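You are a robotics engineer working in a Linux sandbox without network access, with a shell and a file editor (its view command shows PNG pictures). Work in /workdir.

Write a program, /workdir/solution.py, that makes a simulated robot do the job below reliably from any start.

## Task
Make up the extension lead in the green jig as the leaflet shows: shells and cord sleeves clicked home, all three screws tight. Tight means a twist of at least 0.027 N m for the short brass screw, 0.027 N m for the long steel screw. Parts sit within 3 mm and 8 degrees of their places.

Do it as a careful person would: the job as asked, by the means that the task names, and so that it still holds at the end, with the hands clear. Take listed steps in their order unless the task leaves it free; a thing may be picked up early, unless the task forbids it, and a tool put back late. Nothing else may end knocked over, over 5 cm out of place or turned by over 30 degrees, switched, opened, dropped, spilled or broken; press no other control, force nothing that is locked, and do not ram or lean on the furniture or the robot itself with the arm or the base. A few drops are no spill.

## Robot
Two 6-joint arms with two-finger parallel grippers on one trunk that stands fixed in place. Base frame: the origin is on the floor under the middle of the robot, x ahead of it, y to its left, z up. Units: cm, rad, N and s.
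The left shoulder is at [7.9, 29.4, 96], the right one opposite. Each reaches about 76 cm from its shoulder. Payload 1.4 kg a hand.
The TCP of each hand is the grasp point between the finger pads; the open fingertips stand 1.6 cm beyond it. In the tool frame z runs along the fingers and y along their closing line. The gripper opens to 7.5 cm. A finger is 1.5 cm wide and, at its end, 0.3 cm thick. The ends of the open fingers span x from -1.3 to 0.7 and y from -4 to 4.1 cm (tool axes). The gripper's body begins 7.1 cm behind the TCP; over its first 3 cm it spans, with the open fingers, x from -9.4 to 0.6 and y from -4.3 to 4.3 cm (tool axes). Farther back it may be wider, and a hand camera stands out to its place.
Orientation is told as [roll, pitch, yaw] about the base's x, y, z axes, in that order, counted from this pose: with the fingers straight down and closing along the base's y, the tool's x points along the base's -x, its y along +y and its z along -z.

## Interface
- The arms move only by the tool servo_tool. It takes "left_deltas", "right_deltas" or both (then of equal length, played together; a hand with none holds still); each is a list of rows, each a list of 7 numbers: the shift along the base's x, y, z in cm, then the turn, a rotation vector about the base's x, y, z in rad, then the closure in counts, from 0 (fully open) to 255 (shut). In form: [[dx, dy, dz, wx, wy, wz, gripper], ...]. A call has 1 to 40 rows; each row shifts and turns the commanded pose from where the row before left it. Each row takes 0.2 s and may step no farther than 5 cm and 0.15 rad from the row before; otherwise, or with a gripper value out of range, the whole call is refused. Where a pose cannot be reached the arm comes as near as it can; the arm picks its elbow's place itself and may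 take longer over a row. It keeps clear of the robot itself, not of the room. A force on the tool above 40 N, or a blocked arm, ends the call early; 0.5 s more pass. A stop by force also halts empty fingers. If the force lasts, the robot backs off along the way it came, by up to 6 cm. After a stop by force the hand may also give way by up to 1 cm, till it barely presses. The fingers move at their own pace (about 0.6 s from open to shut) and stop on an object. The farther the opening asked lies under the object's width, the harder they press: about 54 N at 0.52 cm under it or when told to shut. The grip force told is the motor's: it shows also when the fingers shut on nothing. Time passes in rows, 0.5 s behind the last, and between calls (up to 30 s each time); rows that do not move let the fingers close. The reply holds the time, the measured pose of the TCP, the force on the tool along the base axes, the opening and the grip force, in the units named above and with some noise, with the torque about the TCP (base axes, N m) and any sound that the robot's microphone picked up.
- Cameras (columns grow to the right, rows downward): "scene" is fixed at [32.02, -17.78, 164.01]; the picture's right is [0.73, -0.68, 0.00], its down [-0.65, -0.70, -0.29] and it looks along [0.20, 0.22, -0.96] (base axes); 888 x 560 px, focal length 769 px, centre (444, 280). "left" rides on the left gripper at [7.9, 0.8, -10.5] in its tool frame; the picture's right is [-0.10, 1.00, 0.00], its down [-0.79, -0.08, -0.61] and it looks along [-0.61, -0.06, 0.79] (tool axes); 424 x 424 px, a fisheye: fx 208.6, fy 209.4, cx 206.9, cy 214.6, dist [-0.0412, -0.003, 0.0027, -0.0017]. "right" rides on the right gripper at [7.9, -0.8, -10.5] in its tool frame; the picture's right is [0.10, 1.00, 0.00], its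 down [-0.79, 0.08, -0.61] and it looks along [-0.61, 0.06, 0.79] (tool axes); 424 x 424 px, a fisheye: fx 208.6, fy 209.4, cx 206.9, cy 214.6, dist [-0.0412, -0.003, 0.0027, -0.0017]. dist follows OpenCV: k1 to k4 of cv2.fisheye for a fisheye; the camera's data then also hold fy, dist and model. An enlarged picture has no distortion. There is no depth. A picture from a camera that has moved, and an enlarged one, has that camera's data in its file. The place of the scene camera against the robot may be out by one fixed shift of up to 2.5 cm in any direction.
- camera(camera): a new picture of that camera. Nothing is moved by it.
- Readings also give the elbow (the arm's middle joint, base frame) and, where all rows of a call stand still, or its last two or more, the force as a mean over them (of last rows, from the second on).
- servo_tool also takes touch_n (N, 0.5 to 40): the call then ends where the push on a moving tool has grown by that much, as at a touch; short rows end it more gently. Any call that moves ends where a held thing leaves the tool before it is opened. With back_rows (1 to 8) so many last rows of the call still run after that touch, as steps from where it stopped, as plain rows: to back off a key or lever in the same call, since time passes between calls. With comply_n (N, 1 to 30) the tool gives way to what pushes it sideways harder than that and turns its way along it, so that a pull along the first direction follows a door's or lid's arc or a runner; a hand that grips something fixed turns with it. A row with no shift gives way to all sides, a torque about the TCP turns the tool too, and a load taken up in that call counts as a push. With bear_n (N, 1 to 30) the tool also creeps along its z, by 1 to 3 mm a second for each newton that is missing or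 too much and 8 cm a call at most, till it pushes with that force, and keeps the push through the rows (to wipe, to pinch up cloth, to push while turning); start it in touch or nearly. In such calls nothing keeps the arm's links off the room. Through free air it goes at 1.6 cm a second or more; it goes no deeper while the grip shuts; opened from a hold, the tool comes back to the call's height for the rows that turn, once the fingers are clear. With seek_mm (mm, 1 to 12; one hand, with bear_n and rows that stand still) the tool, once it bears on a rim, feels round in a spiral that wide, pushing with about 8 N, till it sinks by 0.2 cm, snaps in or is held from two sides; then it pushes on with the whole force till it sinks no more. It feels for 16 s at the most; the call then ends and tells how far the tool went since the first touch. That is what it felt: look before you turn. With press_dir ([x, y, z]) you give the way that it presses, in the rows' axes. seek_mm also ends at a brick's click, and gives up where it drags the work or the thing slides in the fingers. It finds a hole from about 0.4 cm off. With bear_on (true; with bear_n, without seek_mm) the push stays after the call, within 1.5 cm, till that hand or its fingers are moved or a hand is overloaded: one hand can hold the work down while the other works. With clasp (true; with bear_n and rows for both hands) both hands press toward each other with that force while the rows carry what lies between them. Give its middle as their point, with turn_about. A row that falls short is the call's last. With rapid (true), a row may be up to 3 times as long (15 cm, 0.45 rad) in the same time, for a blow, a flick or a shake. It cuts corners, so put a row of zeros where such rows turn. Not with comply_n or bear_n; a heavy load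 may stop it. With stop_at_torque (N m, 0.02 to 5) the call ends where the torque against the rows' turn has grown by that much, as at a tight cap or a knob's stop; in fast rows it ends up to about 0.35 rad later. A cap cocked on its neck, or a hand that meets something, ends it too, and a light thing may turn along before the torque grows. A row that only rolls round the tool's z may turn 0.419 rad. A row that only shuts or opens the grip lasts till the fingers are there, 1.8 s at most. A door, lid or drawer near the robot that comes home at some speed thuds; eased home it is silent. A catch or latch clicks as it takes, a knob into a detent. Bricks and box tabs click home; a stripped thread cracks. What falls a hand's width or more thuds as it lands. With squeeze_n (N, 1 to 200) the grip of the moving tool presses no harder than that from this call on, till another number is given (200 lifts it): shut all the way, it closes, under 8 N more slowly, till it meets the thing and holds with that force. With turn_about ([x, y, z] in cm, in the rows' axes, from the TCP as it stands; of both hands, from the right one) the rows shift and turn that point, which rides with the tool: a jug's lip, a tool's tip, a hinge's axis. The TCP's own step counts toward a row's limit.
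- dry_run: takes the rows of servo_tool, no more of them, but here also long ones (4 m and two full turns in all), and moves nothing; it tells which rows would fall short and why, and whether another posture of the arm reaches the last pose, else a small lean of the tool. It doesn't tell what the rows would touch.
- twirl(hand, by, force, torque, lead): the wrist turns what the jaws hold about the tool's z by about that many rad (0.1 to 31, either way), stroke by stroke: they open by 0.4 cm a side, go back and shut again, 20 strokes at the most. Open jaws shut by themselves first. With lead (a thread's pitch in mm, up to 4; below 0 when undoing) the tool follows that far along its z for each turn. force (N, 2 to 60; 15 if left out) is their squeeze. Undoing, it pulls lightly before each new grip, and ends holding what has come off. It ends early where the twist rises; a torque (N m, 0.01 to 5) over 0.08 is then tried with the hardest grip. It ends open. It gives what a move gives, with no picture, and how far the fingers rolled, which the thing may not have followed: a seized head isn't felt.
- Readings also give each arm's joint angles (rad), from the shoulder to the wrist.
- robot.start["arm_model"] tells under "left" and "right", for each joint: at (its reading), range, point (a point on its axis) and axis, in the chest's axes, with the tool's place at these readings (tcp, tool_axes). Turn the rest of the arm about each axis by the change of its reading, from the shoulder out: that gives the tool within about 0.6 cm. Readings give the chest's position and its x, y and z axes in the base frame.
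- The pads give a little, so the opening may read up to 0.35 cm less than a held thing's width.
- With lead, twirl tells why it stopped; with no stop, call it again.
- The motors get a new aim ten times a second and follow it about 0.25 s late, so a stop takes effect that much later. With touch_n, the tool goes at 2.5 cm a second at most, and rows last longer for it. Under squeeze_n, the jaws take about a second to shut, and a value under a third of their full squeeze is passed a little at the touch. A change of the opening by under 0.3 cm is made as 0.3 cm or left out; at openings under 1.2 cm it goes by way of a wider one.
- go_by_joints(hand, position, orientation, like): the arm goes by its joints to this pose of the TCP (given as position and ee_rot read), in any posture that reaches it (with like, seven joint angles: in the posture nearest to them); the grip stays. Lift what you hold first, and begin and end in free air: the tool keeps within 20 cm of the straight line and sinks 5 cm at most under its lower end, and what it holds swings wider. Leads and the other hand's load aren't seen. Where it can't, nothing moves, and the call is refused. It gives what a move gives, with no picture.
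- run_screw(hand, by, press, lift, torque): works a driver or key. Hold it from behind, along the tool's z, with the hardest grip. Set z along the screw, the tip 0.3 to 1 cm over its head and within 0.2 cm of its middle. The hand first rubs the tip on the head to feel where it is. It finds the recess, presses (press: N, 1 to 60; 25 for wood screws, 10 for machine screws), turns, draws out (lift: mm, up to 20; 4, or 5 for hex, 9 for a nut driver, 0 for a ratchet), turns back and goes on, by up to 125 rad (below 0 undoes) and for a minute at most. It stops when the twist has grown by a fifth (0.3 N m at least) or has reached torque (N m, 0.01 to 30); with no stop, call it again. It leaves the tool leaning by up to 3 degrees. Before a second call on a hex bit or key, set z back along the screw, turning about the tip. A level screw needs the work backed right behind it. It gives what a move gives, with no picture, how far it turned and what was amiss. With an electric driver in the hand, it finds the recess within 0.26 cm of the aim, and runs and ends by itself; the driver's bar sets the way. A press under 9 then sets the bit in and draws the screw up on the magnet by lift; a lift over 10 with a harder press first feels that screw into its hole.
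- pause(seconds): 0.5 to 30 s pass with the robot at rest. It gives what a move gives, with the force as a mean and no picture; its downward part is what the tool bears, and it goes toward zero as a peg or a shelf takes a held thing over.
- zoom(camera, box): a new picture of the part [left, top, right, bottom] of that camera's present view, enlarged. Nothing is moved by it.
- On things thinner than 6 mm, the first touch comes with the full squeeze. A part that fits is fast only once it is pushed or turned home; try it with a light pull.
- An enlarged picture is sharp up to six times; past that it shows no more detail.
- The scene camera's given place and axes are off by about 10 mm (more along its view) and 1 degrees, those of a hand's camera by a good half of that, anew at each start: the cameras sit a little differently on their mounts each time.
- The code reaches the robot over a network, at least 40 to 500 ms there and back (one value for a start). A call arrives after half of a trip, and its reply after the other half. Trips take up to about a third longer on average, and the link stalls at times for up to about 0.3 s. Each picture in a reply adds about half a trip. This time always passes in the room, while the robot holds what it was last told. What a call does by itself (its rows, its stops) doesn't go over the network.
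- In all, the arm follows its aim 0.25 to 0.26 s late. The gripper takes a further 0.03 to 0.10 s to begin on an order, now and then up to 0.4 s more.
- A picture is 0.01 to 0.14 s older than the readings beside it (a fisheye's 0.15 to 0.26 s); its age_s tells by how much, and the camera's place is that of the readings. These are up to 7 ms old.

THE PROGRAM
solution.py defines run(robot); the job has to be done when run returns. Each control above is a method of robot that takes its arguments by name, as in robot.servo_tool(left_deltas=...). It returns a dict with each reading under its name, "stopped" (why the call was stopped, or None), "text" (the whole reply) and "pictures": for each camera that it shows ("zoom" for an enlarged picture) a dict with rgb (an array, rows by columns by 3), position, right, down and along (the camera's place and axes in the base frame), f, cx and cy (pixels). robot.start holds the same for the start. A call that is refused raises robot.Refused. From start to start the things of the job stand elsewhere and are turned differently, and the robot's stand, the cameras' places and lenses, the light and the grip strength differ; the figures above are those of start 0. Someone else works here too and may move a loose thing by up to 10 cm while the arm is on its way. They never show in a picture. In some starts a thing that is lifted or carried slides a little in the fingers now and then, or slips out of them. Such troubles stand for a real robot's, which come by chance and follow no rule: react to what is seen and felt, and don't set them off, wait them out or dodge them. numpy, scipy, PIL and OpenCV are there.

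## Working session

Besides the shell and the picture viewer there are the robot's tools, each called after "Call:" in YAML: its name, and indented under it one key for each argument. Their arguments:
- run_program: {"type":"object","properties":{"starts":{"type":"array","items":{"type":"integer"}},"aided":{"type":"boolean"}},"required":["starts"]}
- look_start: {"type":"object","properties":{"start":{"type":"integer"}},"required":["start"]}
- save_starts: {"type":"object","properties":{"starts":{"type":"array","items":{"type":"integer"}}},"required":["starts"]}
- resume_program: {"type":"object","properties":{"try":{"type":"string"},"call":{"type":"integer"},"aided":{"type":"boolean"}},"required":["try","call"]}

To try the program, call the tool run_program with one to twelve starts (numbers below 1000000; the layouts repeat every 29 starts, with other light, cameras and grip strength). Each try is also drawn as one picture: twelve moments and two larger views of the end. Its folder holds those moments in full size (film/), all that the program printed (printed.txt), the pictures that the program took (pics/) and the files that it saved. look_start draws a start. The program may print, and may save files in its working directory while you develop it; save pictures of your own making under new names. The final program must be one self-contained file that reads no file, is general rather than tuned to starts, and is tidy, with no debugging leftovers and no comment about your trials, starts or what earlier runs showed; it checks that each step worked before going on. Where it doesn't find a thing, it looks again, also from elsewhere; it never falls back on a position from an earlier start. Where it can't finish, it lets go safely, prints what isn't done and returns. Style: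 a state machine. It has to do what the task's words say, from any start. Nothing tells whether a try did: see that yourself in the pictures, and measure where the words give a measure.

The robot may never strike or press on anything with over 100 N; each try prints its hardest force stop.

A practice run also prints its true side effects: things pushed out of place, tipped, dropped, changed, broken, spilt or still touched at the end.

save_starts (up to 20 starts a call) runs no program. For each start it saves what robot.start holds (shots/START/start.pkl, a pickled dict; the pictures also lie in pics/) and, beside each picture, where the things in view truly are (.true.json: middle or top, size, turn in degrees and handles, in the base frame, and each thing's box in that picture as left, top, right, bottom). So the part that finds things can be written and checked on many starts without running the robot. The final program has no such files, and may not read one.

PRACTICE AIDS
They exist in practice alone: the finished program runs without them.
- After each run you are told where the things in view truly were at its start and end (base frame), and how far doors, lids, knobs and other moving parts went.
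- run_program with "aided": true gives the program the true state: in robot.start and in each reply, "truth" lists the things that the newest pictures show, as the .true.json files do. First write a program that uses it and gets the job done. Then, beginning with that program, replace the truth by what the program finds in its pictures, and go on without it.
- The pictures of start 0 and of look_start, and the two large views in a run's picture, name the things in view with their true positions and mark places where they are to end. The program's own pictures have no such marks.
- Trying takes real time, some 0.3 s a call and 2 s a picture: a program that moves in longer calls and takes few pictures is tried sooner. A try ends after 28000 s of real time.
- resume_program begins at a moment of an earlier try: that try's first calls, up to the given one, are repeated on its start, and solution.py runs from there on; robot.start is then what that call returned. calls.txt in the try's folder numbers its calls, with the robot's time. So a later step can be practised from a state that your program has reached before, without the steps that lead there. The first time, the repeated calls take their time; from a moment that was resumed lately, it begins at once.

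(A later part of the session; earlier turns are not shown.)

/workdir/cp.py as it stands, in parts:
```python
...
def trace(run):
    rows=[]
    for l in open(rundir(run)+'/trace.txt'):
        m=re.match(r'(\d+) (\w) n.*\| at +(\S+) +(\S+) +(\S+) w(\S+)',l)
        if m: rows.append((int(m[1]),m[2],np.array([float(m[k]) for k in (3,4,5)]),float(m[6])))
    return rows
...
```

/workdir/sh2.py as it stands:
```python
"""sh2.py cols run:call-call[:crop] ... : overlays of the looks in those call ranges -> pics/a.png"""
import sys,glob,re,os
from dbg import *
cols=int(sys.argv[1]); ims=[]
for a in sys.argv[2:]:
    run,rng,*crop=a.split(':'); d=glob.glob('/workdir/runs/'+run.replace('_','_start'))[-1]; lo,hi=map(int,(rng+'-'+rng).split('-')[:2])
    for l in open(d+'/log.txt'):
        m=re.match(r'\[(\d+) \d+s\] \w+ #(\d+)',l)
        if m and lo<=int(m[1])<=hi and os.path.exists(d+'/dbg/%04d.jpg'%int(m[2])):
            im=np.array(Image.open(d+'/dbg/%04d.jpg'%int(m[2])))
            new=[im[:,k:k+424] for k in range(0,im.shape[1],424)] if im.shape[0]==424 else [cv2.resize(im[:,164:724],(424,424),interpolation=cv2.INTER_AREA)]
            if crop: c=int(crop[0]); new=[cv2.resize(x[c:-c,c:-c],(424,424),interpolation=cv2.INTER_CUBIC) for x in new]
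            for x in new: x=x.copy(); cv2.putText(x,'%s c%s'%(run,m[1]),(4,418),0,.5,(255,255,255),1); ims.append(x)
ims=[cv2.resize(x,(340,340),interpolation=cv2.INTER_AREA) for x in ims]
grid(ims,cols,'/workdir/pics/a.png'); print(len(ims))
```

```bash
cd /workdir && cat src/arm.py src/hand.py; grep -n "def hides" -A22 src/fit.py; grep -n "def shows" -A16 src/fit.py
```

```text
from hand import *

# ---------------------------------------------------------------- one arm

STIFFNESS = np.array([80.0, 80.0, 80.0, 11.0, 11.0, 11.0])
JOINT_OFFSET = np.radians([1.0, 1.0, 1.0, 2.0, 2.3, 3.0])
TOOL_OFFSET = np.array([0.15, 0.15, 0.15, 0.006, 0.006, 0.0])
JOINT_SLOP = np.radians([0.09, 0.07, 0.09, 0.14, 0.14, 0.18])
PARKED = np.array([0.0, 0.0, 1.9, 1.0, 0.0, 0.0])
FISHEYE_F, FISHEYE_K1 = 209.0, -0.043
UP = np.array([0, 0, 1.0])
HAND_BALLS = [(-TCP_OFFSET, 0, -13, 2.8), (-TCP_OFFSET, 0, -9, 4.0), (8.5, 0, -11.8, 1.2), (2.4, 0, -12, 1.2)]
FINGER_BALLS = [(0, 0, 0.6), (-3, 0.7, -2.1), (-9, 2, -6.3), (-4.4, 2, -6), (0, 2, -6)]


class Stuck(Exception):
    """A step could not be done as it was meant."""


class Lost(Stuck):
    """A part is not where it was thought to be."""


class Crowded(Stuck):
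    """The robot held one arm back from the other."""


class Askew(Stuck):
    """A tool has to be taken anew."""


class Grip:
    """The hand's pose on a part, the part's width there, how awkward the grip is, and whether the part may turn in it."""

    def __init__(self, T, width, cost=0.0, rough=False):
        self.T, self.width, self.cost, self.rough = T, width, cost, rough


def between(A, B, t):
    return pose(rot(t * rotvec(B[:3, :3] @ A[:3, :3].T)) @ A[:3, :3], A[:3, 3] + t * (B[:3, 3] - A[:3, 3]))


def raised(T, z):
    return shift(0, 0, z) @ T


def apart(balls, others):
    """The room between two arms, apart from that between their fingers."""
    room = np.linalg.norm(balls[0][:, None] - others[0], axis=2) - balls[1][:, None] - others[1]
    room[-10:, -10:] = np.inf
    return room.min()


class Arm:
    """Keeps the command, the readings and a filter's estimate of where the hand truly is.

    The filter's state is the place of the arm's base on the board, that of the hand on the wrist,
    a fixed offset of each joint, and a slop of each joint that is forgotten as the arm moves.
    """

    def __init__(self, robot, side):
        self.robot, self.side = robot, side
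        self.command = self.read = read_pose(side, robot.start)
        self.q = inverse(side, self.read)
        picture = robot.start["pictures"][side]
        self.told_mount = inv(self.read) @ camera_pose(picture)
        self.lens = (picture["f"], np.array([picture["cx"], picture["cy"]]))
        self.base, self.tool, self.errors = np.eye(4), np.eye(4), np.zeros(12)
        self.P = np.diag(np.r_[np.zeros(6), TOOL_OFFSET, JOINT_OFFSET, JOINT_SLOP] ** 2)
        self.hand = Body(self.read, palm(side))
        self.camera = Body(self.told_mount, None, self.hand)
        self.housing = Body(np.eye(4), CAMERA_HOUSING, self.camera)
        self.fingers = [Body(np.eye(4), FINGERS[sign], self.hand) for sign in (1, -1)]
        self.opening, self.squeeze, self.held, self.cast = OPEN, None, None, np.zeros(2)
        self.meant_grip, self.shut_width, self.clicks = None, 0.0, 0
        self.take(robot.start)

    @property
    def bodies(self):
        return [self.hand, self.housing] + self.fingers

    @property
    def T(self):
        return self.hand.T

    @property
    def emptied(self):
        return self.held is not None and self.opening == 0 and self.width < 0.6 * self.shut_width + 0.02

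    def present_grip(self):
        return Grip(inv(self.held.T), self.meant_grip.width)

    def take_over(self, part, grip, off, spread):
        """Count the part as held, with a grip that the hand missed by a small motion; shutting takes out some of that."""
        self.held, self.meant_grip, self.shut_width = part, grip, self.width
        part.parent, part.T = self.hand, inv(grip.T @ motion(off * (1, 0, 1, 0.5, 1, 0)))
        part.doubt(spread, self.T @ shift(0, 0, TIP_Z), anew=True)

    def solids(self, T, opening=None, loaded=False):
        """The hand's solids, and with it its load's, each with its pose if the hand is at T."""
        half = (self.width if opening is None else opening) / 2
        found = [(T @ shift(0, sign * half, 0), FINGERS[sign]) for sign in (1, -1)]
        found += [(T, self.hand.solid), (T @ self.camera.T, CAMERA_HOUSING)]
        return found + ([(T @ self.held.T, self.held.solid)] if loaded and self.held is not None else [])

    # ---- estimate

    def take(self, reply):
        self.width, self.grip_force = reply[self.side + "_grip_width"], reply[self.side + "_grip_force"]
        force = reply.get(self.side + "_mean force", reply[self.side + "_ft_force"])
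        self.force = self.base[:3, :3] @ force
        self.torque = self.base[:3, :3] @ reply[self.side + "_torque"]
        for body, sign in zip(self.fingers, (1, -1)):
            body.T = shift(0, sign * self.width / 2, 0)
        self.moved_to(read_pose(self.side, reply))

    def moved_to(self, read):
        q = inverse(self.side, read)
        q = self.q if q is None else q
        step = np.abs(q - self.q)
        kept = np.r_[np.ones(18), np.exp(-step.max() / 0.25 - 0.15 * np.minimum(step / 0.004, 1))]
        self.errors[6:] *= kept[18:]
        self.P = self.P * np.outer(kept, kept) + np.diag(np.r_[np.zeros(18), JOINT_SLOP ** 2 * (1 - kept[18:] ** 2)])
        self.read, self.q = read, q
        self.predict()

    def predict(self):
        q = self.q + self.errors[:6] + self.errors[6:]
        T = forward(self.side, q) @ self.tool
        joints = adjoint(pose(T[:3, :3].T)) @ jacobian(self.side, q, T[:3, 3])
        self.rates = np.hstack([adjoint(inv(T)), np.eye(6), joints, joints])
        self.hand.T = self.predicted = self.base @ T
        self.hand.cov = self.predicted_cov = self.rates @ self.P @ self.rates.T + 1e-9 * np.eye(6)

    def learn(self):
        """Take over into the filter what a fit has made of the hand's pose."""
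        gain = self.P @ self.rates.T @ np.linalg.inv(self.predicted_cov)
        fitted = self.hand.T
        self.P = self.P - gain @ (self.predicted_cov - self.hand.cov) @ gain.T
        for _ in range(2):
            change = gain @ twist(inv(self.predicted) @ fitted)
            self.base, self.tool = self.base @ motion(change[:6]), self.tool @ motion(change[6:12])
            self.errors = self.errors + change[12:]
            self.predict()

    def loosen(self):
        """Allow for more slop in the joints, in a posture unlike those that the filter has learnt from."""
        self.P[18:, 18:] += np.diag(4 * JOINT_SLOP) ** 2
        self.predict()

    def move_fingers(self, change):
        """The fingers lie by this change (tool axes) from where the camera was thought to have them."""
        self.tool, self.camera.T = self.tool @ change, inv(change) @ self.camera.T
        self.predict()

    def joints_for(self, T):
        """The joint readings at which the hand would be at T, or None."""
        q = inverse(self.side, inv(self.base) @ T @ inv(self.tool))
        return None if q is None else q - self.errors[:6] - self.errors[6:]

    def pose_at(self, q):
        return self.base @ forward(self.side, q + self.errors[:6] + self.errors[6:]) @ self.tool

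    # ---- pictures

    def picture(self, point, radius):
        """An enlarged picture of a ball of that radius round the point."""
        p = apply(inv(self.camera.world), point)
        off = np.arctan2(np.hypot(p[0], p[1]), p[2])
        f, centre = self.lens
        middle = centre + f * off * (1 + FISHEYE_K1 * off ** 2) * p[:2] / max(np.hypot(p[0], p[1]), 1e-6)
        half = int(np.clip(f * np.arctan(radius / np.linalg.norm(p)), 35, 150))
        u, v = (int(c) for c in np.clip(middle, 25 + half, 399 - half))
        picture = self.robot.zoom(camera=self.side, box=[u - half, v - half, u + half, v + half])["pictures"]["zoom"]
        self.moved_to(camera_pose(picture) @ inv(self.told_mount))
        lens = Body(np.eye(4), None, self.camera).doubt((0.01, 0.01, 0.005 * np.linalg.norm(p), 0.001, 0.001, 0.001))
        return Shot(picture, lens, self.cast)

    def balls(self, q, opening=None):
        """Middles (robot's frame) and radii of balls round the arm; the last ten are round the fingers."""
        T, points, axes = chain(self.side, q)
        half = (self.width if opening is None else opening) / 2
        tool = np.array(HAND_BALLS + [(x, sign * (y + half), z, 1.0) for sign in (1, -1) for x, y, z in FINGER_BALLS])
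        middles = [np.linspace(points[2], points[3], 7), points[4] + np.outer((0, 3.4, 6.8), axes[4]), apply(T, tool[:, :3])]
        return np.vstack(middles), np.r_[[4.6] * 6, 5.0, [3.9] * 3, tool[:, 3]]

    # ---- motion

    def row(self, T):
        """The row that takes the command to T, as nearly as its rounded numbers can."""
        step = np.round(T[:3, 3] - self.command[:3, 3], 2)
        turn = np.round(rotvec(T[:3, :3] @ self.command[:3, :3].T), 3)
        self.command = pose(rot(turn) @ self.command[:3, :3], self.command[:3, 3] + step)
        return [float(v) for v in (*step, *turn, 255 * (1 - self.opening / OPEN))]

    def send(self, commands, **options):
        """Play commanded poses (base frame), one a row; None stands still. Tells why it was stopped, if it was."""
        if self.squeeze is not None:
            options["squeeze_n"], self.squeeze = self.squeeze, None
        for k in range(0, len(commands), 40):
            rows = [self.row(self.command if T is None else T) for T in commands[k:k + 40]]
            self.reply = self.robot.servo_tool(**{self.side + "_deltas": rows}, **options)
            self.take(self.reply)
            heard = " ".join(line for line in self.reply["text"].splitlines() if line.startswith("heard"))
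            self.clicks += heard.count("snap") + heard.count("click") - heard.count("pop")
            crowded = "meet the other arm" in self.reply["text"]
            if self.reply["stopped"] or crowded:
                self.command = self.read
            if self.emptied:
                raise Lost("the %s has slipped out" % self.held.kind)
            if crowded:
                raise Crowded("the arms are in each other's way")
            if self.reply["stopped"]:
                return self.reply["stopped"]
        return None

    def follow(self, postures, speed=1.0):
        """Go through joint postures, easing in and out."""
        lag = twist(inv(self.read) @ self.command)
        if np.linalg.norm(lag[:3]) > 1.6 or np.linalg.norm(lag[3:]) > 0.045:
            self.command = self.read
        start = inverse(self.side, self.command)
        knots = np.array([self.q if start is None else start] + list(postures))
        fine = np.vstack([np.linspace(a, b, 12, endpoint=False) for a, b in zip(knots[:-1], knots[1:])] + [knots[-1:]])
        poses = [forward(self.side, q) for q in fine]
        steps = [twist(inv(A) @ B) for A, B in zip(poses[:-1], poses[1:])]
        elbow = np.abs(np.diff(fine[:, 2])) / np.clip(0.2 * (fine[1:, 2] - FORE_BEND), 0.03, 0.16)
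        cost = np.r_[0, np.cumsum([max(np.linalg.norm(s[:3]) / 2.6, np.linalg.norm(s[3:]) / 0.105, e, 1e-6) for s, e in zip(steps, elbow)])]
        count = int(cost[-1] / speed) + 4
        pace = np.minimum(np.minimum(np.arange(count) + 1, count - np.arange(count)), 3)
        times = np.cumsum(pace) / pace.sum() * cost[-1]
        path = np.array([np.interp(times, cost, column) for column in fine.T]).T
        return self.send([forward(self.side, q) for q in path] + [None] * 2)

    def glide(self, change, step=0.25, rest=1, **options):
        """Move the command in a straight line by a change of pose told on the board."""
        end = inv(self.base) @ change @ self.base @ self.command
        s = twist(inv(self.command) @ end)
        count = int(max(np.linalg.norm(s[:3]) / step, np.linalg.norm(s[3:]) / min(0.1, step / 8))) + 1
        return self.send([between(self.command, end, (k + 1) / count) for k in range(count)] + [None] * rest, **options)

    def miss(self, T, point):
        """How far the hand's point (tool axes) and its turn are from where the pose T has them."""
        return apply(T, point) - apply(self.T, point), rotvec(T[:3, :3] @ self.T[:3, :3].T)

    def nudge(self, offset, turn=(0, 0, 0), point=(0, 0, TIP_Z), **options):
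        pivot = apply(self.T, point)
        return self.glide(pose(rot(turn), pivot + offset) @ pose(None, -pivot), **options)

    def settle(self, T, point=(0, 0, TIP_Z), within=(0.04, 0.04, 0.08), angle=0.012, tries=8):
        """Correct by the readings till the point is that near (board axes) to where T has it."""
        for k in range(tries + 1):
            offset, turn = self.miss(T, point)
            if (np.abs(offset) < within).all() and np.linalg.norm(turn) < angle:
                return True
            if k < tries:
                gain = 0.9 if np.linalg.norm(offset) > 0.25 else 0.65
                self.nudge(gain * offset, 0.7 * turn, point, step=0.3)
        return False

    def lower(self, T, point=(0, 0, TIP_Z), within=0.07, step=0.3):
        """Go down to T in short steps, keeping the point over its place; tells how far the command went on after a touch."""
        idle = 0.0
        for _ in range(20 + int(-5 * self.miss(T, point)[0][2])):
            offset, turn = self.miss(T, point)
            if offset[2] > -0.06 or idle > 1.3:
                break
            sink = min(0.03 - offset[2] + 0.5 * idle, step) * np.clip(2.2 - np.linalg.norm(offset[:2]) / within, 0.15, 1)
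            self.nudge(np.r_[0.65 * offset[:2], -sink], 0.6 * turn, point, step=0.2)
            idle = max(0, idle + sink - 2 * max(self.miss(T, point)[0][2] - offset[2], 0))
        return idle

    def set_on(self, T, point=(0, 0, TIP_Z), within=0.07):
        """Go down to T or to a touch, and take the load off the hand there."""
        idle = self.lower(T, point, within)
        if idle > 0.3:
            self.nudge(idle * UP, step=0.5)

    def rise(self, height, point=(0, 0, TIP_Z), way=UP):
        """Go straight up, or another way, till the readings show about that distance gained."""
        T = shift(*height * way) @ self.T
        for _ in range(5):
            offset, _ = self.miss(T, point)
            if offset @ way < 0.3:
                break
            self.nudge(0.6 * offset + (0.4 * offset @ way + 0.5) * way, point=point, step=0.4)

    def roll(self, angle, step=0.14, rest=1, **options):
        """Turn the last joint alone."""
        return self.lead(np.array([0, 0, 0, 0, 0, angle]), int(abs(angle) / step) + 1, rest, **options)

    def grip(self, opening, squeeze=None):
        self.opening, self.squeeze = float(np.clip(opening, 0, OPEN)), squeeze
        self.send([None] * 2)

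    def give(self, force, point):
        """By how much each soft joint has to be led on for the hand's point to press with that force (board axes)."""
        J = jacobian(self.side, self.q, apply(self.read, point))[:3]
        return J.T @ (self.base[:3, :3].T @ force) / 100 / STIFFNESS

    def lead(self, change, count=8, rest=1, **options):
        """Move the command evenly by a change of the joint angles."""
        start = inverse(self.side, self.command)
        start = self.q if start is None else start
        path = [forward(self.side, start + change * (k + 1) / count) for k in range(count)]
        return self.send(path + [None] * rest, **options)
from parts import *

# ---------------------------------------------------------------- the hand, in tool axes

TIP_Z, EDGE_X, OPEN = 1.6, 0.7, 7.5


def finger_pieces():
    """The finger on the +y side, with the inner face of its tip at y = 0."""
    def section(z, back, outer):
        inner = 0.046 * (TIP_Z - z)
        return [(EDGE_X, inner + 0.05, z), (EDGE_X - 0.05, inner, z), (EDGE_X, outer - 0.05, z), (EDGE_X - 0.05, outer, z),
                (back, inner, z), (back, outer * (1 if z > 0 else 0.85), z)]
    end = [(x, y, TIP_Z) for x in (0.54, -0.45) for y in (0.025, 0.277)]
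    levels = [section(*s) for s in ((1.46, -0.6, 0.327), (-1.16, -3.05, 0.79), (-3.1, -4.68, 1.6), (-4.6, -6.85, 2.23), (-5.9, -9.6, 2.4))]
    return [np.array(end + levels[0] + levels[1])] + [np.array(a + b) for a, b in zip(levels[1:-1], levels[2:])]


def finger(sign):
    pieces = [p * (1, sign, 1) for p in finger_pieces()]
    solid = Solid(pieces[:2], 0.12, plain=pieces[2:] + [box(-9.6, 0.8, 0, sign * 2.4, -7.1, -5.3)])
    solid.sharp[:], solid.halo = False, 0.04
    return solid


def palm(side):
    y = 0.8 * SIDES[side]
    return Solid([], plain=[box(-9.6, 0.8, -4.3, 4.3, -9.0, -6.2), lathe([(-26, 3.0), (-9, 3.0)], -TCP_OFFSET, 0, 8),
                            box(-9.4, -7, -1.5, 1.5, -11, -9), box(-2, 8.5, y - 0.5, y + 0.5, -12.7, -11.7)])


def camera_mount(side):
    s = SIDES[side]
    return camera_pose(dict(position=(7.9, 0.8 * s, -10.5), right=(-0.1 * s, 1, 0), down=(-0.79, -0.08 * s, -0.61),
                            along=(-0.61, -0.06 * s, 0.79)))


FINGERS = {sign: finger(sign) for sign in (1, -1)}
CAMERA_HOUSING = Solid([], plain=[box(-1.2, 1.2, -1.2, 1.2, -2.6, -0.2)])
107:    def hides(self, eye, points, grow=-0.012):
108-        """Which of the points lie behind the solid, seen from the eye."""
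109-        hidden = np.zeros(len(points), bool)
110-        ray = points - eye
111-        with np.errstate(divide="ignore", invalid="ignore"):
112-            t0, t1 = (self.low - 2 * abs(grow) - eye) / ray, (self.high + 2 * abs(grow) - eye) / ray
113-        near = np.flatnonzero(np.maximum(np.fmin(t0, t1).max(1), 0) < np.minimum(np.fmax(t0, t1).min(1), 1))
114-        if len(near):
115-            start = (self.planes[:, :3] @ eye + self.planes[:, 3] - grow).astype(np.float32)
116-            rate = (ray[near] @ self.planes[:, :3].T).astype(np.float32)
117-            rate[rate == 0] = 1e-9
118-            t = -start / rate
119-            enter = np.maximum.reduceat(np.where(rate < 0, t, 0), self.first, axis=1)
120-            leave = np.minimum.reduceat(np.where(rate > 0, t, 1), self.first, axis=1)
121-            hidden[near] = (enter < leave).any(1)
122-        return hidden
123-
124-    def facing(self, eye):
125-        """Indices of the edge points that would show from the eye if nothing stood before them."""
126-        ray = eye - self.points
127-        f1, f2 = (ray * self.n1).sum(1) > 0, (ray * self.n2).sum(1) > 0
128-        return np.flatnonzero((f1 != f2) | (self.sharp & f1 & f2))
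129-
206:    def shows(self, points, screens, owner=None):
207-        """Which of the points (of the owner) lie in the picture with none of the screens before them."""
208-        index = np.flatnonzero(self.inside(self.project(points), 3))
209-        for screen in screens:
210-            if len(index):
211-                back, grow = inv(screen.world), screen.solid.halo if owner is None or owner.solid.halo < 0 else -0.012
212-                index = index[~screen.solid.hides(apply(back, self.camera.world[:3, 3]), apply(back, points[index]), grow)]
213-        return np.isin(np.arange(len(points)), index)
214-
215-
216-def chroma(rgb):
217-    """Redness and yellowness, as logarithms of ratios, so that shade does not change them."""
218-    return -np.diff(np.log(np.asarray(rgb, np.float32) + 12), axis=-1)
219-
220-
221-def silhouette(shot, bodies):
222-    mask = np.zeros(shot.rgb.shape[:2], np.uint8)
```

```bash
cd /workdir && cat src/kin.py | sed -n 60,138p; cat src/grips.py
```

```text
    v = np.asarray(v, float)
    return v / np.linalg.norm(v, axis=-1, keepdims=True)


def wrap(a, period=2 * np.pi):
    return (a + period / 2) % period - period / 2


# ---------------------------------------------------------------- arm geometry

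DOWN = np.diag([-1.0, 1.0, -1.0])
SIDES = {"left": 1.0, "right": -1.0}
UPPER, FORE, FORE_BEND = 26.4, np.hypot(24.5, 6.0), np.arctan2(6.0, 24.5)
WRIST, HAND, TCP_OFFSET = 7.4, 16.635, 4.4
Q_LOW = np.array([-2.5, -1.5, 0.27, -1.536, -1.536, -2.059])
Q_HIGH = np.array([2.5, 2.05, 3.05, 1.536, 1.536, 2.059])


def chain(side, q):
    """TCP pose, and the points and axes of the six joints."""
    base = np.array([6.0, 30.0 * SIDES[side], 96.0])
    R1 = rz(q[0])
    p2 = base + R1[:, 0] * 2.0
    p3 = p2 + R1 @ ry(q[1])[:, 2] * UPPER
    p4 = p3 + R1 @ ry(q[1] + q[2] - FORE_BEND)[:, 2] * FORE
    R4 = R1 @ ry(q[1] + q[2] + q[3] - np.pi)
    p5 = p4 - R4[:, 2] * WRIST
    R5 = R4 @ rx(q[4])
    R6 = R5 @ rz(q[5])
    tcp = p5 - R6[:, 2] * HAND - R6[:, 0] * TCP_OFFSET
    points = np.array([base, p2, p3, p4, p5, p5])
    axes = np.array([[0, 0, 1.0], R1[:, 1], R1[:, 1], R1[:, 1], R4[:, 0], R5[:, 2]])
    return pose(R6 @ DOWN, tcp), points, axes


def forward(side, q):
    return chain(side, q)[0]


def jacobian(side, q, at=None):
    """Motion (cm, rad) of the point `at`, riding on the tool, for each joint."""
    T, points, axes = chain(side, q)
    at = T[:3, 3] if at is None else at
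    return np.vstack([np.cross(axes, at - points).T, axes.T])


def inverse(side, T):
    """Joint angles for a TCP pose (elbow up), or None if it lies out of reach."""
    R6 = T[:3, :3] @ DOWN
    w = T[:3, 3] + R6[:, 2] * HAND + R6[:, 0] * TCP_OFFSET - (6.0, 30.0 * SIDES[side], 96.0)
    q1 = np.arctan2(w[1], w[0])
    M = rz(-q1) @ R6
    q5 = -np.arcsin(np.clip(M[1, 2], -1, 1))
    pitch = np.arctan2(M[0, 2], M[2, 2])
    q6 = np.arctan2(M[1, 0], M[1, 1])
    r = np.hypot(w[0], w[1]) - 2.0 + WRIST * np.sin(pitch)
    h = w[2] + WRIST * np.cos(pitch)
    c = (r * r + h * h - UPPER ** 2 - FORE ** 2) / (2 * UPPER * FORE)
    if abs(c) > 1:
        return None
    bend = np.arccos(c)
    q2 = np.arctan2(r, h) - np.arctan2(FORE * np.sin(bend), UPPER + FORE * c)
    q3 = bend + FORE_BEND
    return np.array([q1, q2, q3, wrap(pitch + np.pi - q2 - q3), q5, q6])


def slack(q):
    """Distance (rad) of a posture from the nearest joint limit."""
    return -9.0 if q is None else float(min((q - Q_LOW).min(), (Q_HIGH - q).min()))


def read_joints(side, reply):
    a, s = reply[side + "_joint angles"], -SIDES[side]
    return np.array([s * a[0], a[1], a[3], a[4], -s * (a[5] - np.pi / 2), -s * a[6]])


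def read_pose(side, reply):
    roll, pitch, yaw = reply[side + "_ee_rot"]
    return pose(rz(yaw) @ ry(pitch) @ rx(roll) @ DOWN, reply[side + "_position"])
from arm import *

# ---------------------------------------------------------------- ways to hold each part

FINGER_OUTLINE = np.array([(EDGE_X, -1.0), (EDGE_X, 1.46), (0.54, TIP_Z), (-0.45, TIP_Z), (-0.95, 1.08)])
PITCHES, STEEP = np.radians([0, -12, 12, -24, 24, -34, 34]), np.radians([-24, -32, -40, -46])
WIDE = np.radians([0, -12, 12, -24, 24, -36, 34, -48])


def pad_point(pitch, depth):
    """The middle of the finger's pad (tool axes) at that height over the finger's lowest corner."""
    down, side = np.array([-np.sin(pitch), np.cos(pitch)]), np.array([np.cos(pitch), np.sin(pitch)])
    rim = np.vstack([np.linspace(a, b, 40) for a, b in zip(FINGER_OUTLINE[:-1], FINGER_OUTLINE[1:])])
    level = (rim @ down).max() - depth
    under = rim[rim @ down >= level] @ side
    x, z = level * down + (under.min() + under.max()) / 2 * side
    return np.array([x, 0, z])


def pinches(middles, half, across, downs, depth, cost=0.0, pitches=PITCHES, rolls=(0,), flips=(1, -1)):
    """Grips on a block-shaped place of a part; the fingers reach that deep past the face they come in by."""
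    axes = {"x": np.eye(3)[0], "y": np.eye(3)[1], "z": np.eye(3)[2]}
    width = 2 * np.dot(half, axes[across])
    for middle, name, flip, roll, pitch in product(middles, downs.split(), flips, np.radians(rolls), pitches):
        y, z = flip * axes[across], axes[name[1]] * (1 if name[0] == "+" else -1)
        reach = max(depth, 0.3 + width / 2 * abs(np.sin(roll))) if roll else depth
        point = middle + z * (0.55 * reach - abs(np.dot(half, z)))
        R = np.c_[np.cross(y, z), y, z] @ rx(roll) @ ry(pitch)
        yield Grip(pose(R, point - R @ pad_point(pitch, 0.45 * reach)), width, cost + 1.5 * (pitch - 0.1) ** 2 + 9 * abs(roll))


def shell_grips(xs, half, depth):
    middles = [(x, 0, half[2]) for x in xs]
    return [*pinches(middles, half, "y", "-z", depth, rolls=(0, -4, 4, -8, 8, -13, 13)), *pinches(middles, half, "y", "+z", depth, 0.5),
            *pinches(middles, half, "z", "-y +y", 0.9, 0.5)]


def screw_grips(shank, depth):
    head, half = [(0, 0, -0.13)], (0.27, 0.27, 0.13)
    return [*pinches(head, half, "y", "-z", depth, 0, WIDE, flips=(1,)), *pinches([(0, 0, -0.17)], half, "y", "-x", 0.46, 0, np.radians([-36, -42])),
            *pinches([(0, 0, -shank)], (0.145, 0.145, 0.4), "y", "-x", 0.26), *pinches(head, half, "y", "-x", 0.46, 0.5)]


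def prong_grips():
    pin, block = [(x, 0, 0.15) for x in (-0.35, -0.6, -0.8)], [(x, 0, 0.0) for x in (1.0, 1.25)]
    grips = [*pinches(pin[:2], (0.6, 0.2, 0.2), "y", "-z +z", 0.34), *pinches(block, (0.35, 0.25, 0.35), "y", "-z +z", 0.52, 0.3),
             *pinches(block, (0.35, 0.25, 0.35), "z", "-y +y", 0.38, 0.3), *pinches(pin, (0.6, 0.2, 0.2), "z", "-y +y", 0.34, 0.4)]
    for grip in grips:
        pad = apply(grip.T, (0, 0, 1.4))[0]
        grip.cost += 0.25 * (pad < 0.3 and grip.T[0, 0] > 0) + 0.8 * max(0, -0.4 - pad, pad - 1.1)
    return grips


def rail_grips():
    clips, half = [(x, 0, 0.0) for x in (0, -2.8, 2.8)], (0.4, 0.21, 0.555)
    grips = [*pinches(clips, half, "y", "-z +z", 0.4), *pinches(clips, half, "z", "-y +y", 0.33)]
    for grip in grips:
        grip.cost += 0.15 * abs(grip.T[0, 3])
    return grips


def sleeve_grips():
    half = (0.6, 0.44, 0.45)
    return [*pinches([(0.55, 0, 0)], half, "y", "-z", 0.62), *pinches([(0.9, 0, 0), (1.15, 0, 0)], half, "y", "-z", 0.62, 0.6),
            *pinches([(1.25, 0, 0)], half, "y", "+z", 0.62, 0.5),
            *pinches([(1.25, 0, 0)], half, "z", "-y +y", 0.62, 0.5)]


GRIPS = {
    "cream lower shell": [*shell_grips((0, -2.4, 2.4), (0.6, 1.83, 0.45), 0.62),
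                          *pinches([(x, 0, 0.45) for x in BLOCK_SCREWS], (0.38, 0.38, 0.45), "x", "-z", 0.5, 0.5, STEEP)],
    "cream upper shell": shell_grips((0, -2.4, 2.4), (0.6, 1.85, 0.565), 0.75),
    "white lower shell": [*shell_grips((-0.55, -0.25), (0.6, 1.37, 0.34), 0.48),
                          *pinches([(PLUG_SCREW, 0, 0.34)], (0.38, 0.38, 0.34), "x", "-z", 0.38, 0.5, STEEP)],
    "white upper shell": shell_grips((-0.55, -0.25), (0.6, 1.37, 0.34), 0.5),
    "black sleeve": sleeve_grips(), "white sleeve": sleeve_grips(), "prong": prong_grips(), "rail": rail_grips(),
    "steel screw": screw_grips(1.45, 0.42), "brass screw": screw_grips(1.17, 0.38),
    "jig": [*pinches([(x, BLOCK_Y, 2.3) for x in (4.1, -4.1)], (0.2, 2.3, 0.5), "y", "-z", 0.85)],
}


def rough_grips(solid, P):
    """Grips from above, across or along a thing that lies at P in whatever way."""
    points, middle = apply(P, solid.outline), apply(P, solid.middle)
    long = P[:3, np.argmax(solid.high - solid.low)]
    for turn in np.radians([0, 20, -20, 90, 180, 200, 160, 270]):
        frame = pose(rz(np.arctan2(long[1], long[0]) + turn), middle) @ pose(DOWN)
        local = apply(inv(frame), points)
        for x in np.linspace(local[:, 0].min() - 0.2, local[:, 0].max() + 0.2, 9):
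            slab = local[np.abs(local[:, 0] - x) < 0.55]
            if len(slab) and np.ptp(slab[:, 0]) > 0.25 and np.ptp(slab[:, 1]) < OPEN - 1.1:
                low, high = slab.min(0), slab.max(0)
                place, half = np.r_[x, (low + high)[1:] / 2], (high - low) / 2
                for grip in pinches([place], half, "y", "+z", min(1.6 * half[2], 0.9), 0, WIDE, (0, -10, 10), (1,)):
                    yield Grip(inv(P) @ frame @ grip.T, grip.width, grip.cost + abs(x) / solid.radius + 1.5 * abs(np.sin(2 * turn)) + abs(np.sin(turn)), True)


def shun(kind, failed):
    """Make the grips dearer that are like one that has failed."""
    for grip in GRIPS.get(kind, ()):
        if any(np.linalg.norm(twist(inv(S @ grip.T) @ failed.T) * (1, 1, 1, 3, 3, 3)) < 0.6 for S in likenesses(kind)):
            grip.cost += 0.5


# The screwdriver is fetched by its neck from the side, and worked on the roll joint's axis, deep between the fingers.
SIDEWAYS = ry(-1.22) @ DOWN @ rz(np.pi)
FETCHING_GRIP = Grip(pose(SIDEWAYS, (0, 0, 7.4) - SIDEWAYS @ (-0.1, 0, 0.8)), 1.9)
WORKING_GRIP = Grip(pose(DOWN, (0, 0, 13.4) - DOWN @ (-TCP_OFFSET, 0, -5.4)), 1.66)
```

```bash
cd /workdir && python3 sh2.py 4 079_43:250-262:10; grep -n "is None\|not None" src/passing.py src/search.py src/detect.py | head -20
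```

```text
6
src/passing.py:64:            return P is not None and (cost, (P @ inv(part.T), T))
src/passing.py:67:        if best is None:
src/passing.py:107:        return None if P is None else Meeting(take, P, play, 0.4 * cost + 2 * (0.8 - room) + 0.55 - play + 0.6 * blind)
src/search.py:29:            if T is not None:
src/search.py:48:            views = [(*self.vantage(arm, point, distance, above=0.5), arm) for arm in self.arms.values() if arm.held is None
src/search.py:50:            views = [(cost + k % 2, T, arm) for k, (cost, T, arm) in enumerate(views) if T is not None]
src/detect.py:172:            views = [(*self.vantage(arm, point, 16 + part.solid.radius, rays, points=points), arm) for arm in self.arms.values() if arm.held is None]
src/detect.py:174:            if T is None:
src/detect.py:239:        self.parts += [part] * (part is not None)
src/detect.py:258:        if self.examine(guesses) is None:
src/detect.py:270:                if part is None:
```

View /workdir/pics/a.png

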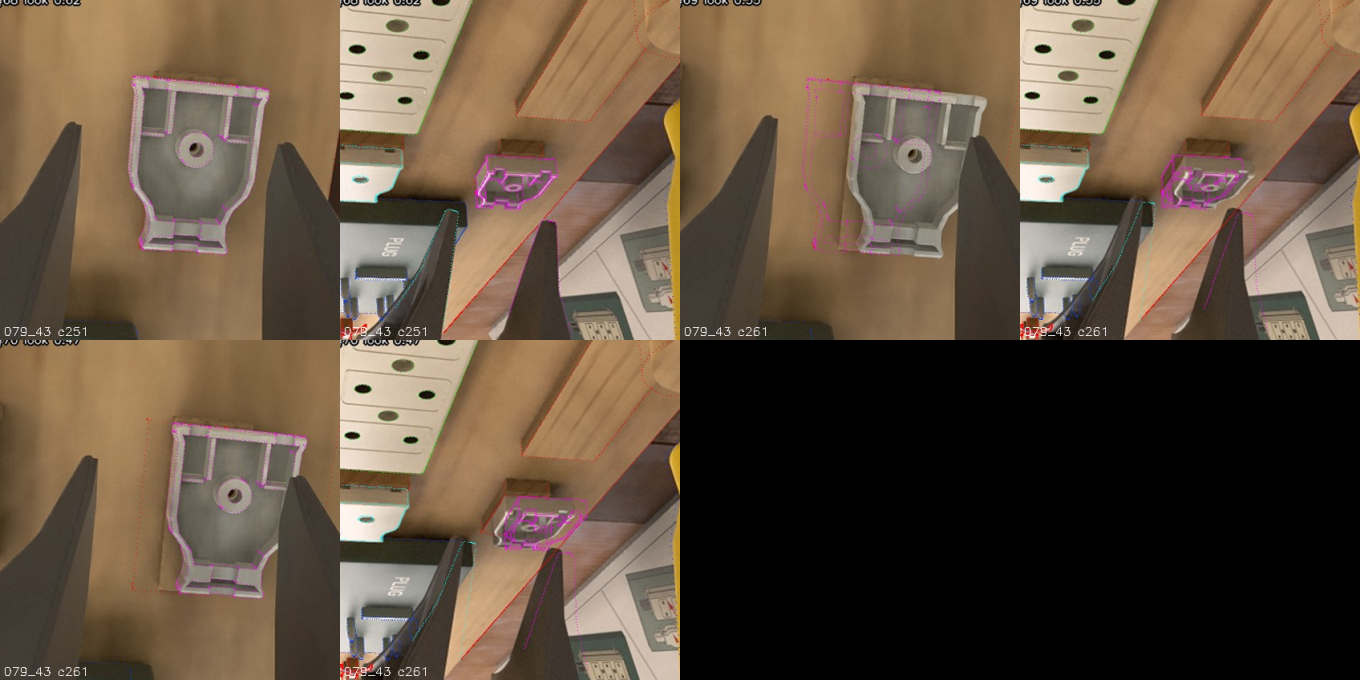

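```bash
cd /workdir && cat > t20.py <<'E'
import re,glob,numpy as np
rows=[]
for d in sorted(glob.glob('runs/071_*')+glob.glob('runs/079_*')):
    tr={}
    for l in open(d+'/trace.txt'):
        m=re.match(r'(\d+) (\w) n(\d+) +cmd(.*?)\| got(.*?)\| lag(.*?)\| F(.*?)\|',l)
        if m: tr[int(m[1])]=(m[2],int(m[3]),*[np.array(re.findall(r'-?\d+\.\d+',m[k]),float) for k in (4,5,6,7)])
    L=open(d+'/log.txt').read().split('\n')
    for i,l in enumerate(L):
        m=re.match(r'\[(\d+) \d+s\] PICK (\w+) tilt=\[(.*?)\].*cost=([\d.]+).*drop=([\d.]+)',l)
        if m:
            c=int(m[1]); e=next((int(re.match(r'\[(\d+)',x)[1]) for x in L[i:] if ' shut ' in x or 'trouble' in x),c)
            t=[v for k,v in tr.items() if c<k<e and v[0]==m[2][0] and v[1]<7 and 0<np.linalg.norm(v[2])<1.2]
            if t: rows.append((float(m[4]),m[3],len(t),np.sqrt(np.mean([np.sum((v[3]-v[2])**2) for v in t])),d[-7:],c))
for r in sorted(rows)[-32:]: print('%.2f %-12s n=%d rms=%.2f %s %d'%r)
a=np.array([(r[0],r[2],r[3]) for r in rows])
for lo,hi in((0,.1),(.1,.2),(.2,.35),(.35,.5),(.5,.8),(.8,3)):
    s=a[(a[:,0]>=lo)&(a[:,0]<hi)]; print(lo,hi,len(s),s[:,1:].mean(0).round(2))
E
python3 t20.py; cat t17.py | head -40
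```

```text
0.21 24.  0.      n=5 rms=0.09 start37 228
0.22 -34.   0.    n=12 rms=0.25 start35 628
0.23 -12.   0.    n=5 rms=0.24 start39 180
0.23 -24.   0.    n=6 rms=0.17 start37 185
0.24 -12.   0.    n=10 rms=0.22 start31 186
0.25 -35. -10.    n=9 rms=0.17 start42 676
0.25 10. 13.      n=11 rms=0.22 start43 305
0.27 -18.   1.    n=15 rms=0.20 start36 939
0.27 -34.   0.    n=7 rms=0.25 start36 658
0.27 -34.  -0.    n=12 rms=0.20 start36 731
0.28 -24.  -1.    n=5 rms=0.25 start40 565
0.28 -46.   0.    n=7 rms=0.18 start43 183
0.30 -13. -14.    n=13 rms=0.27 start39 389
0.32 -24.   0.    n=6 rms=0.15 start33 185
0.37 -46.   0.    n=11 rms=0.15 start40 242
0.38 24.  1.      n=13 rms=0.23 start30 429
0.46 -2. -2.      n=17 rms=0.16 start35 340
0.54 -40.   0.    n=18 rms=0.16 start35 238
0.54 -46.   0.    n=14 rms=0.18 start36 314
0.54 -48.  -1.    n=28 rms=0.16 start35 969
0.56 -40.   0.    n=8 rms=0.15 start30 222
0.56 -40.   0.    n=17 rms=0.17 start38 239
0.59 -46.   0.    n=16 rms=0.18 start34 384
0.59 24.  3.      n=19 rms=0.25 start35 395
0.63 -40.   0.    n=8 rms=0.13 start40 291
0.65 -34.  -4.    n=14 rms=0.49 start36 828
0.69 -40.   0.    n=10 rms=0.20 start34 430
0.70 -46.   0.    n=13 rms=0.23 start41 267
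0.96 -10.  -1.    n=11 rms=0.20 start37 313
0.97 24.  4.      n=10 rms=0.83 start43 244
1.03  2. -1.      n=13 rms=0.14 start38 298
2.03 70.  0.      n=7 rms=0.21 start39 1124
0 0.1 39 [10.21  0.19]
0.1 0.2 15 [11.07  0.19]
0.2 0.35 17 [9.71 0.2 ]
0.35 0.5 3 [13.67  0.18]
0.5 0.8 11 [15.    0.21]
0.8 3 4 [10.25  0.35]
from cp import *
from multiprocessing import Pool
def job(rc):
    run,call=rc; cell=cp(run,call); cell.note=lambda *a:None; out=[]
    for part in cell.loose(cell.wanted):
        t=time.process_time(); part.face_up(); r=Route(cell,part,cell.goal()); cost,h=r.first_hold()
        s='%s %s %s route %.1f %s'%(run,part.kind,part.middle.round(1),cost,gdesc(h)[:60] if h else None)
        if h is None:
            h=cell.any_hold(part,1); s+=' | any %s rough=%s'%(gdesc(h)[:60] if h else None,h and h.grip.rough)
        out.append(s+' t%.0f'%(time.process_time()-t))
    return '\n'.join(out)
for s in Pool(2).map(job,(('071_33',410),('071_38',368),('071_36',1045),('071_41',521),('071_35',1310),('071_31',470),('071_40',982)),1): print(re.sub(' +',' ',s))
```

```bash
cd /workdir && grep -n "inverse(\|joints_for(" src/*.py | cut -c1-190; cat cp.py
```

```text
src/arm.py:64:        self.q = inverse(side, self.read)
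src/arm.py:118:        q = inverse(self.side, read)
src/arm.py:156:    def joints_for(self, T):
src/arm.py:158:        q = inverse(self.side, inv(self.base) @ T @ inv(self.tool))
src/arm.py:222:        start = inverse(self.side, self.command)
src/arm.py:303:        start = inverse(self.side, self.command)
src/cell.py:208:        T = max(poses, key=lambda T: min(slack(arm.joints_for(T)), 0.2))
src/cell.py:232:            higher = inverse(arm.side, shift(*pull * inward) @ T)
src/cell.py:303:        q, other = arm.joints_for(T), self.other(arm)
src/cell.py:318:            q = arm.joints_for(T)
src/cell.py:354:        postures = [arm.q] + [arm.joints_for(each) for each in (T, raised(T, 3), *sweep)]
src/driving.py:108:        q = arm.joints_for(T)
src/handling.py:38:        q = arm.joints_for(T)
src/handling.py:184:            if slack(arm.joints_for(aim(drop))) < 0 or gap(arm.solids(aim(drop + 0.3)), self.obstacles(), 0.1) < 0:
src/handling.py:230:                q = arm.joints_for(T)
src/kin.py:106:def inverse(side, T):
src/passing.py:33:                q = self.arms[side].joints_for(T) if T[2, 2] < 0.1 and cost < np.inf else None
src/passing.py:42:            if any(slack(arm.joints_for(T)) < 0.05 or gap(arm.solids(T, OPEN) + [(P, part.solid)], things, 2) < 2 for arm, T in poses):
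src/passing.py:44:            room = apart(*(arm.balls(arm.joints_for(T), OPEN if arm is wide else 3.0) for arm, T in poses[::2]))
src/passing.py:72:        self.travel(other, other.joints_for(held @ T))
src/passing.py:113:        self.travel(taker, taker.joints_for(drawn_back(part.world @ take.T, STANDOFF)))
"""offline: cell=cp('071_33',410) loads the checkpoint at or before that call"""
from exp import *
import re
class Dummy:
    start={}; Refused=Exception
def cp(run,call=10**6):
    d=glob.glob('/workdir/runs/'+run.replace('_','_start'))[-1]
    n=max(c for c in (int(re.search(r'cp_(\d+)',f)[1]) for f in glob.glob(d+'/cp_[0-9]*.pkl')) if c<=call)
    cell=load(Dummy(),d+'/cp_%d.pkl'%n)
    for k,v in DEFAULTS.items(): cell.__dict__.setdefault(k,v() if callable(v) else v)
    for a in cell.arms.values():
        if 'cast' not in a.__dict__: a.cast=CAST.get((run,a.side),(a.wood if a.wood is not None else np.array([.26,.4]))-(0.16,0.32))
    return cell
CAST={('071_34','left'):np.array([.19,.11]),('071_34','right'):np.array([.21,.14])}
DEFAULTS=dict(dragged=lambda:np.zeros(3),heard=0,jammed=False,false_leads=list,unregistered=list,unlearnt=list,unsurveyed=list,overview=list)
import json
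def rundir(run): return glob.glob('/workdir/runs/'+run.replace('_','_start'))[-1]
@cache
def files(run):
    fs=sorted(int(os.path.basename(f).split('_')[0]) for f in glob.glob(rundir(run)+'/pics/*_zoom.png'))
    cs=[int(l.split()[0]) for l in open(rundir(run)+'/calls.txt') if l.strip().endswith('zoom')]
    assert len(fs)<=len(cs),(len(fs),len(cs))
    return dict(zip(cs,fs))
def pic(run,n):
    f=rundir(run)+'/pics/%03d_zoom'%files(run)[n]; p=json.load(open(f+'.json')); p['rgb']=np.array(Image.open(f+'.png').convert('RGB')); return p
def piclist(run,lo=0,hi=10**6): return sorted(n for n in files(run) if lo<=n<=hi)
@cache
def trace(run):
    rows=[]
    for l in open(rundir(run)+'/trace.txt'):
        m=re.match(r'(\d+) (\w) n.*\| at +(\S+) +(\S+) +(\S+) w(\S+)',l)
        if m: rows.append((int(m[1]),m[2],np.array([float(m[k]) for k in (3,4,5)]),float(m[6])))
    return rows
def seen(cell,run,n):
    """the arm and the Shot of recorded picture n; the arm is put where it then was"""
    p=pic(run,n); opts=[]
    for arm in cell.arms.values():
        rows=[r for r in trace(run) if r[0]<n and r[1]==arm.side[0]]
        read=camera_pose(p)@inv(arm.told_mount); q=inverse(arm.side,read)
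        if rows and q is not None: opts.append((np.linalg.norm(apply(arm.pose_at(q),(0,0,TIP_Z))-rows[-1][2]),arm.side,read,rows[-1][3]))
    _,side,read,w=min(opts,key=lambda o:o[0]); arm=cell.arms[side]; arm.width=w
    for b,s in zip(arm.fingers,(1,-1)): b.T=shift(0,s*w/2,0)
    arm.moved_to(read)
    return arm,Shot(p,Body(np.eye(4),None,arm.camera).doubt((0.01,0.01,0.08,0.001,0.001,0.001)),arm.cast)
def calls(run,pat): return [int(l[1:].split()[0]) for l in open(rundir(run)+'/log.txt') if re.search(pat,l)]
```

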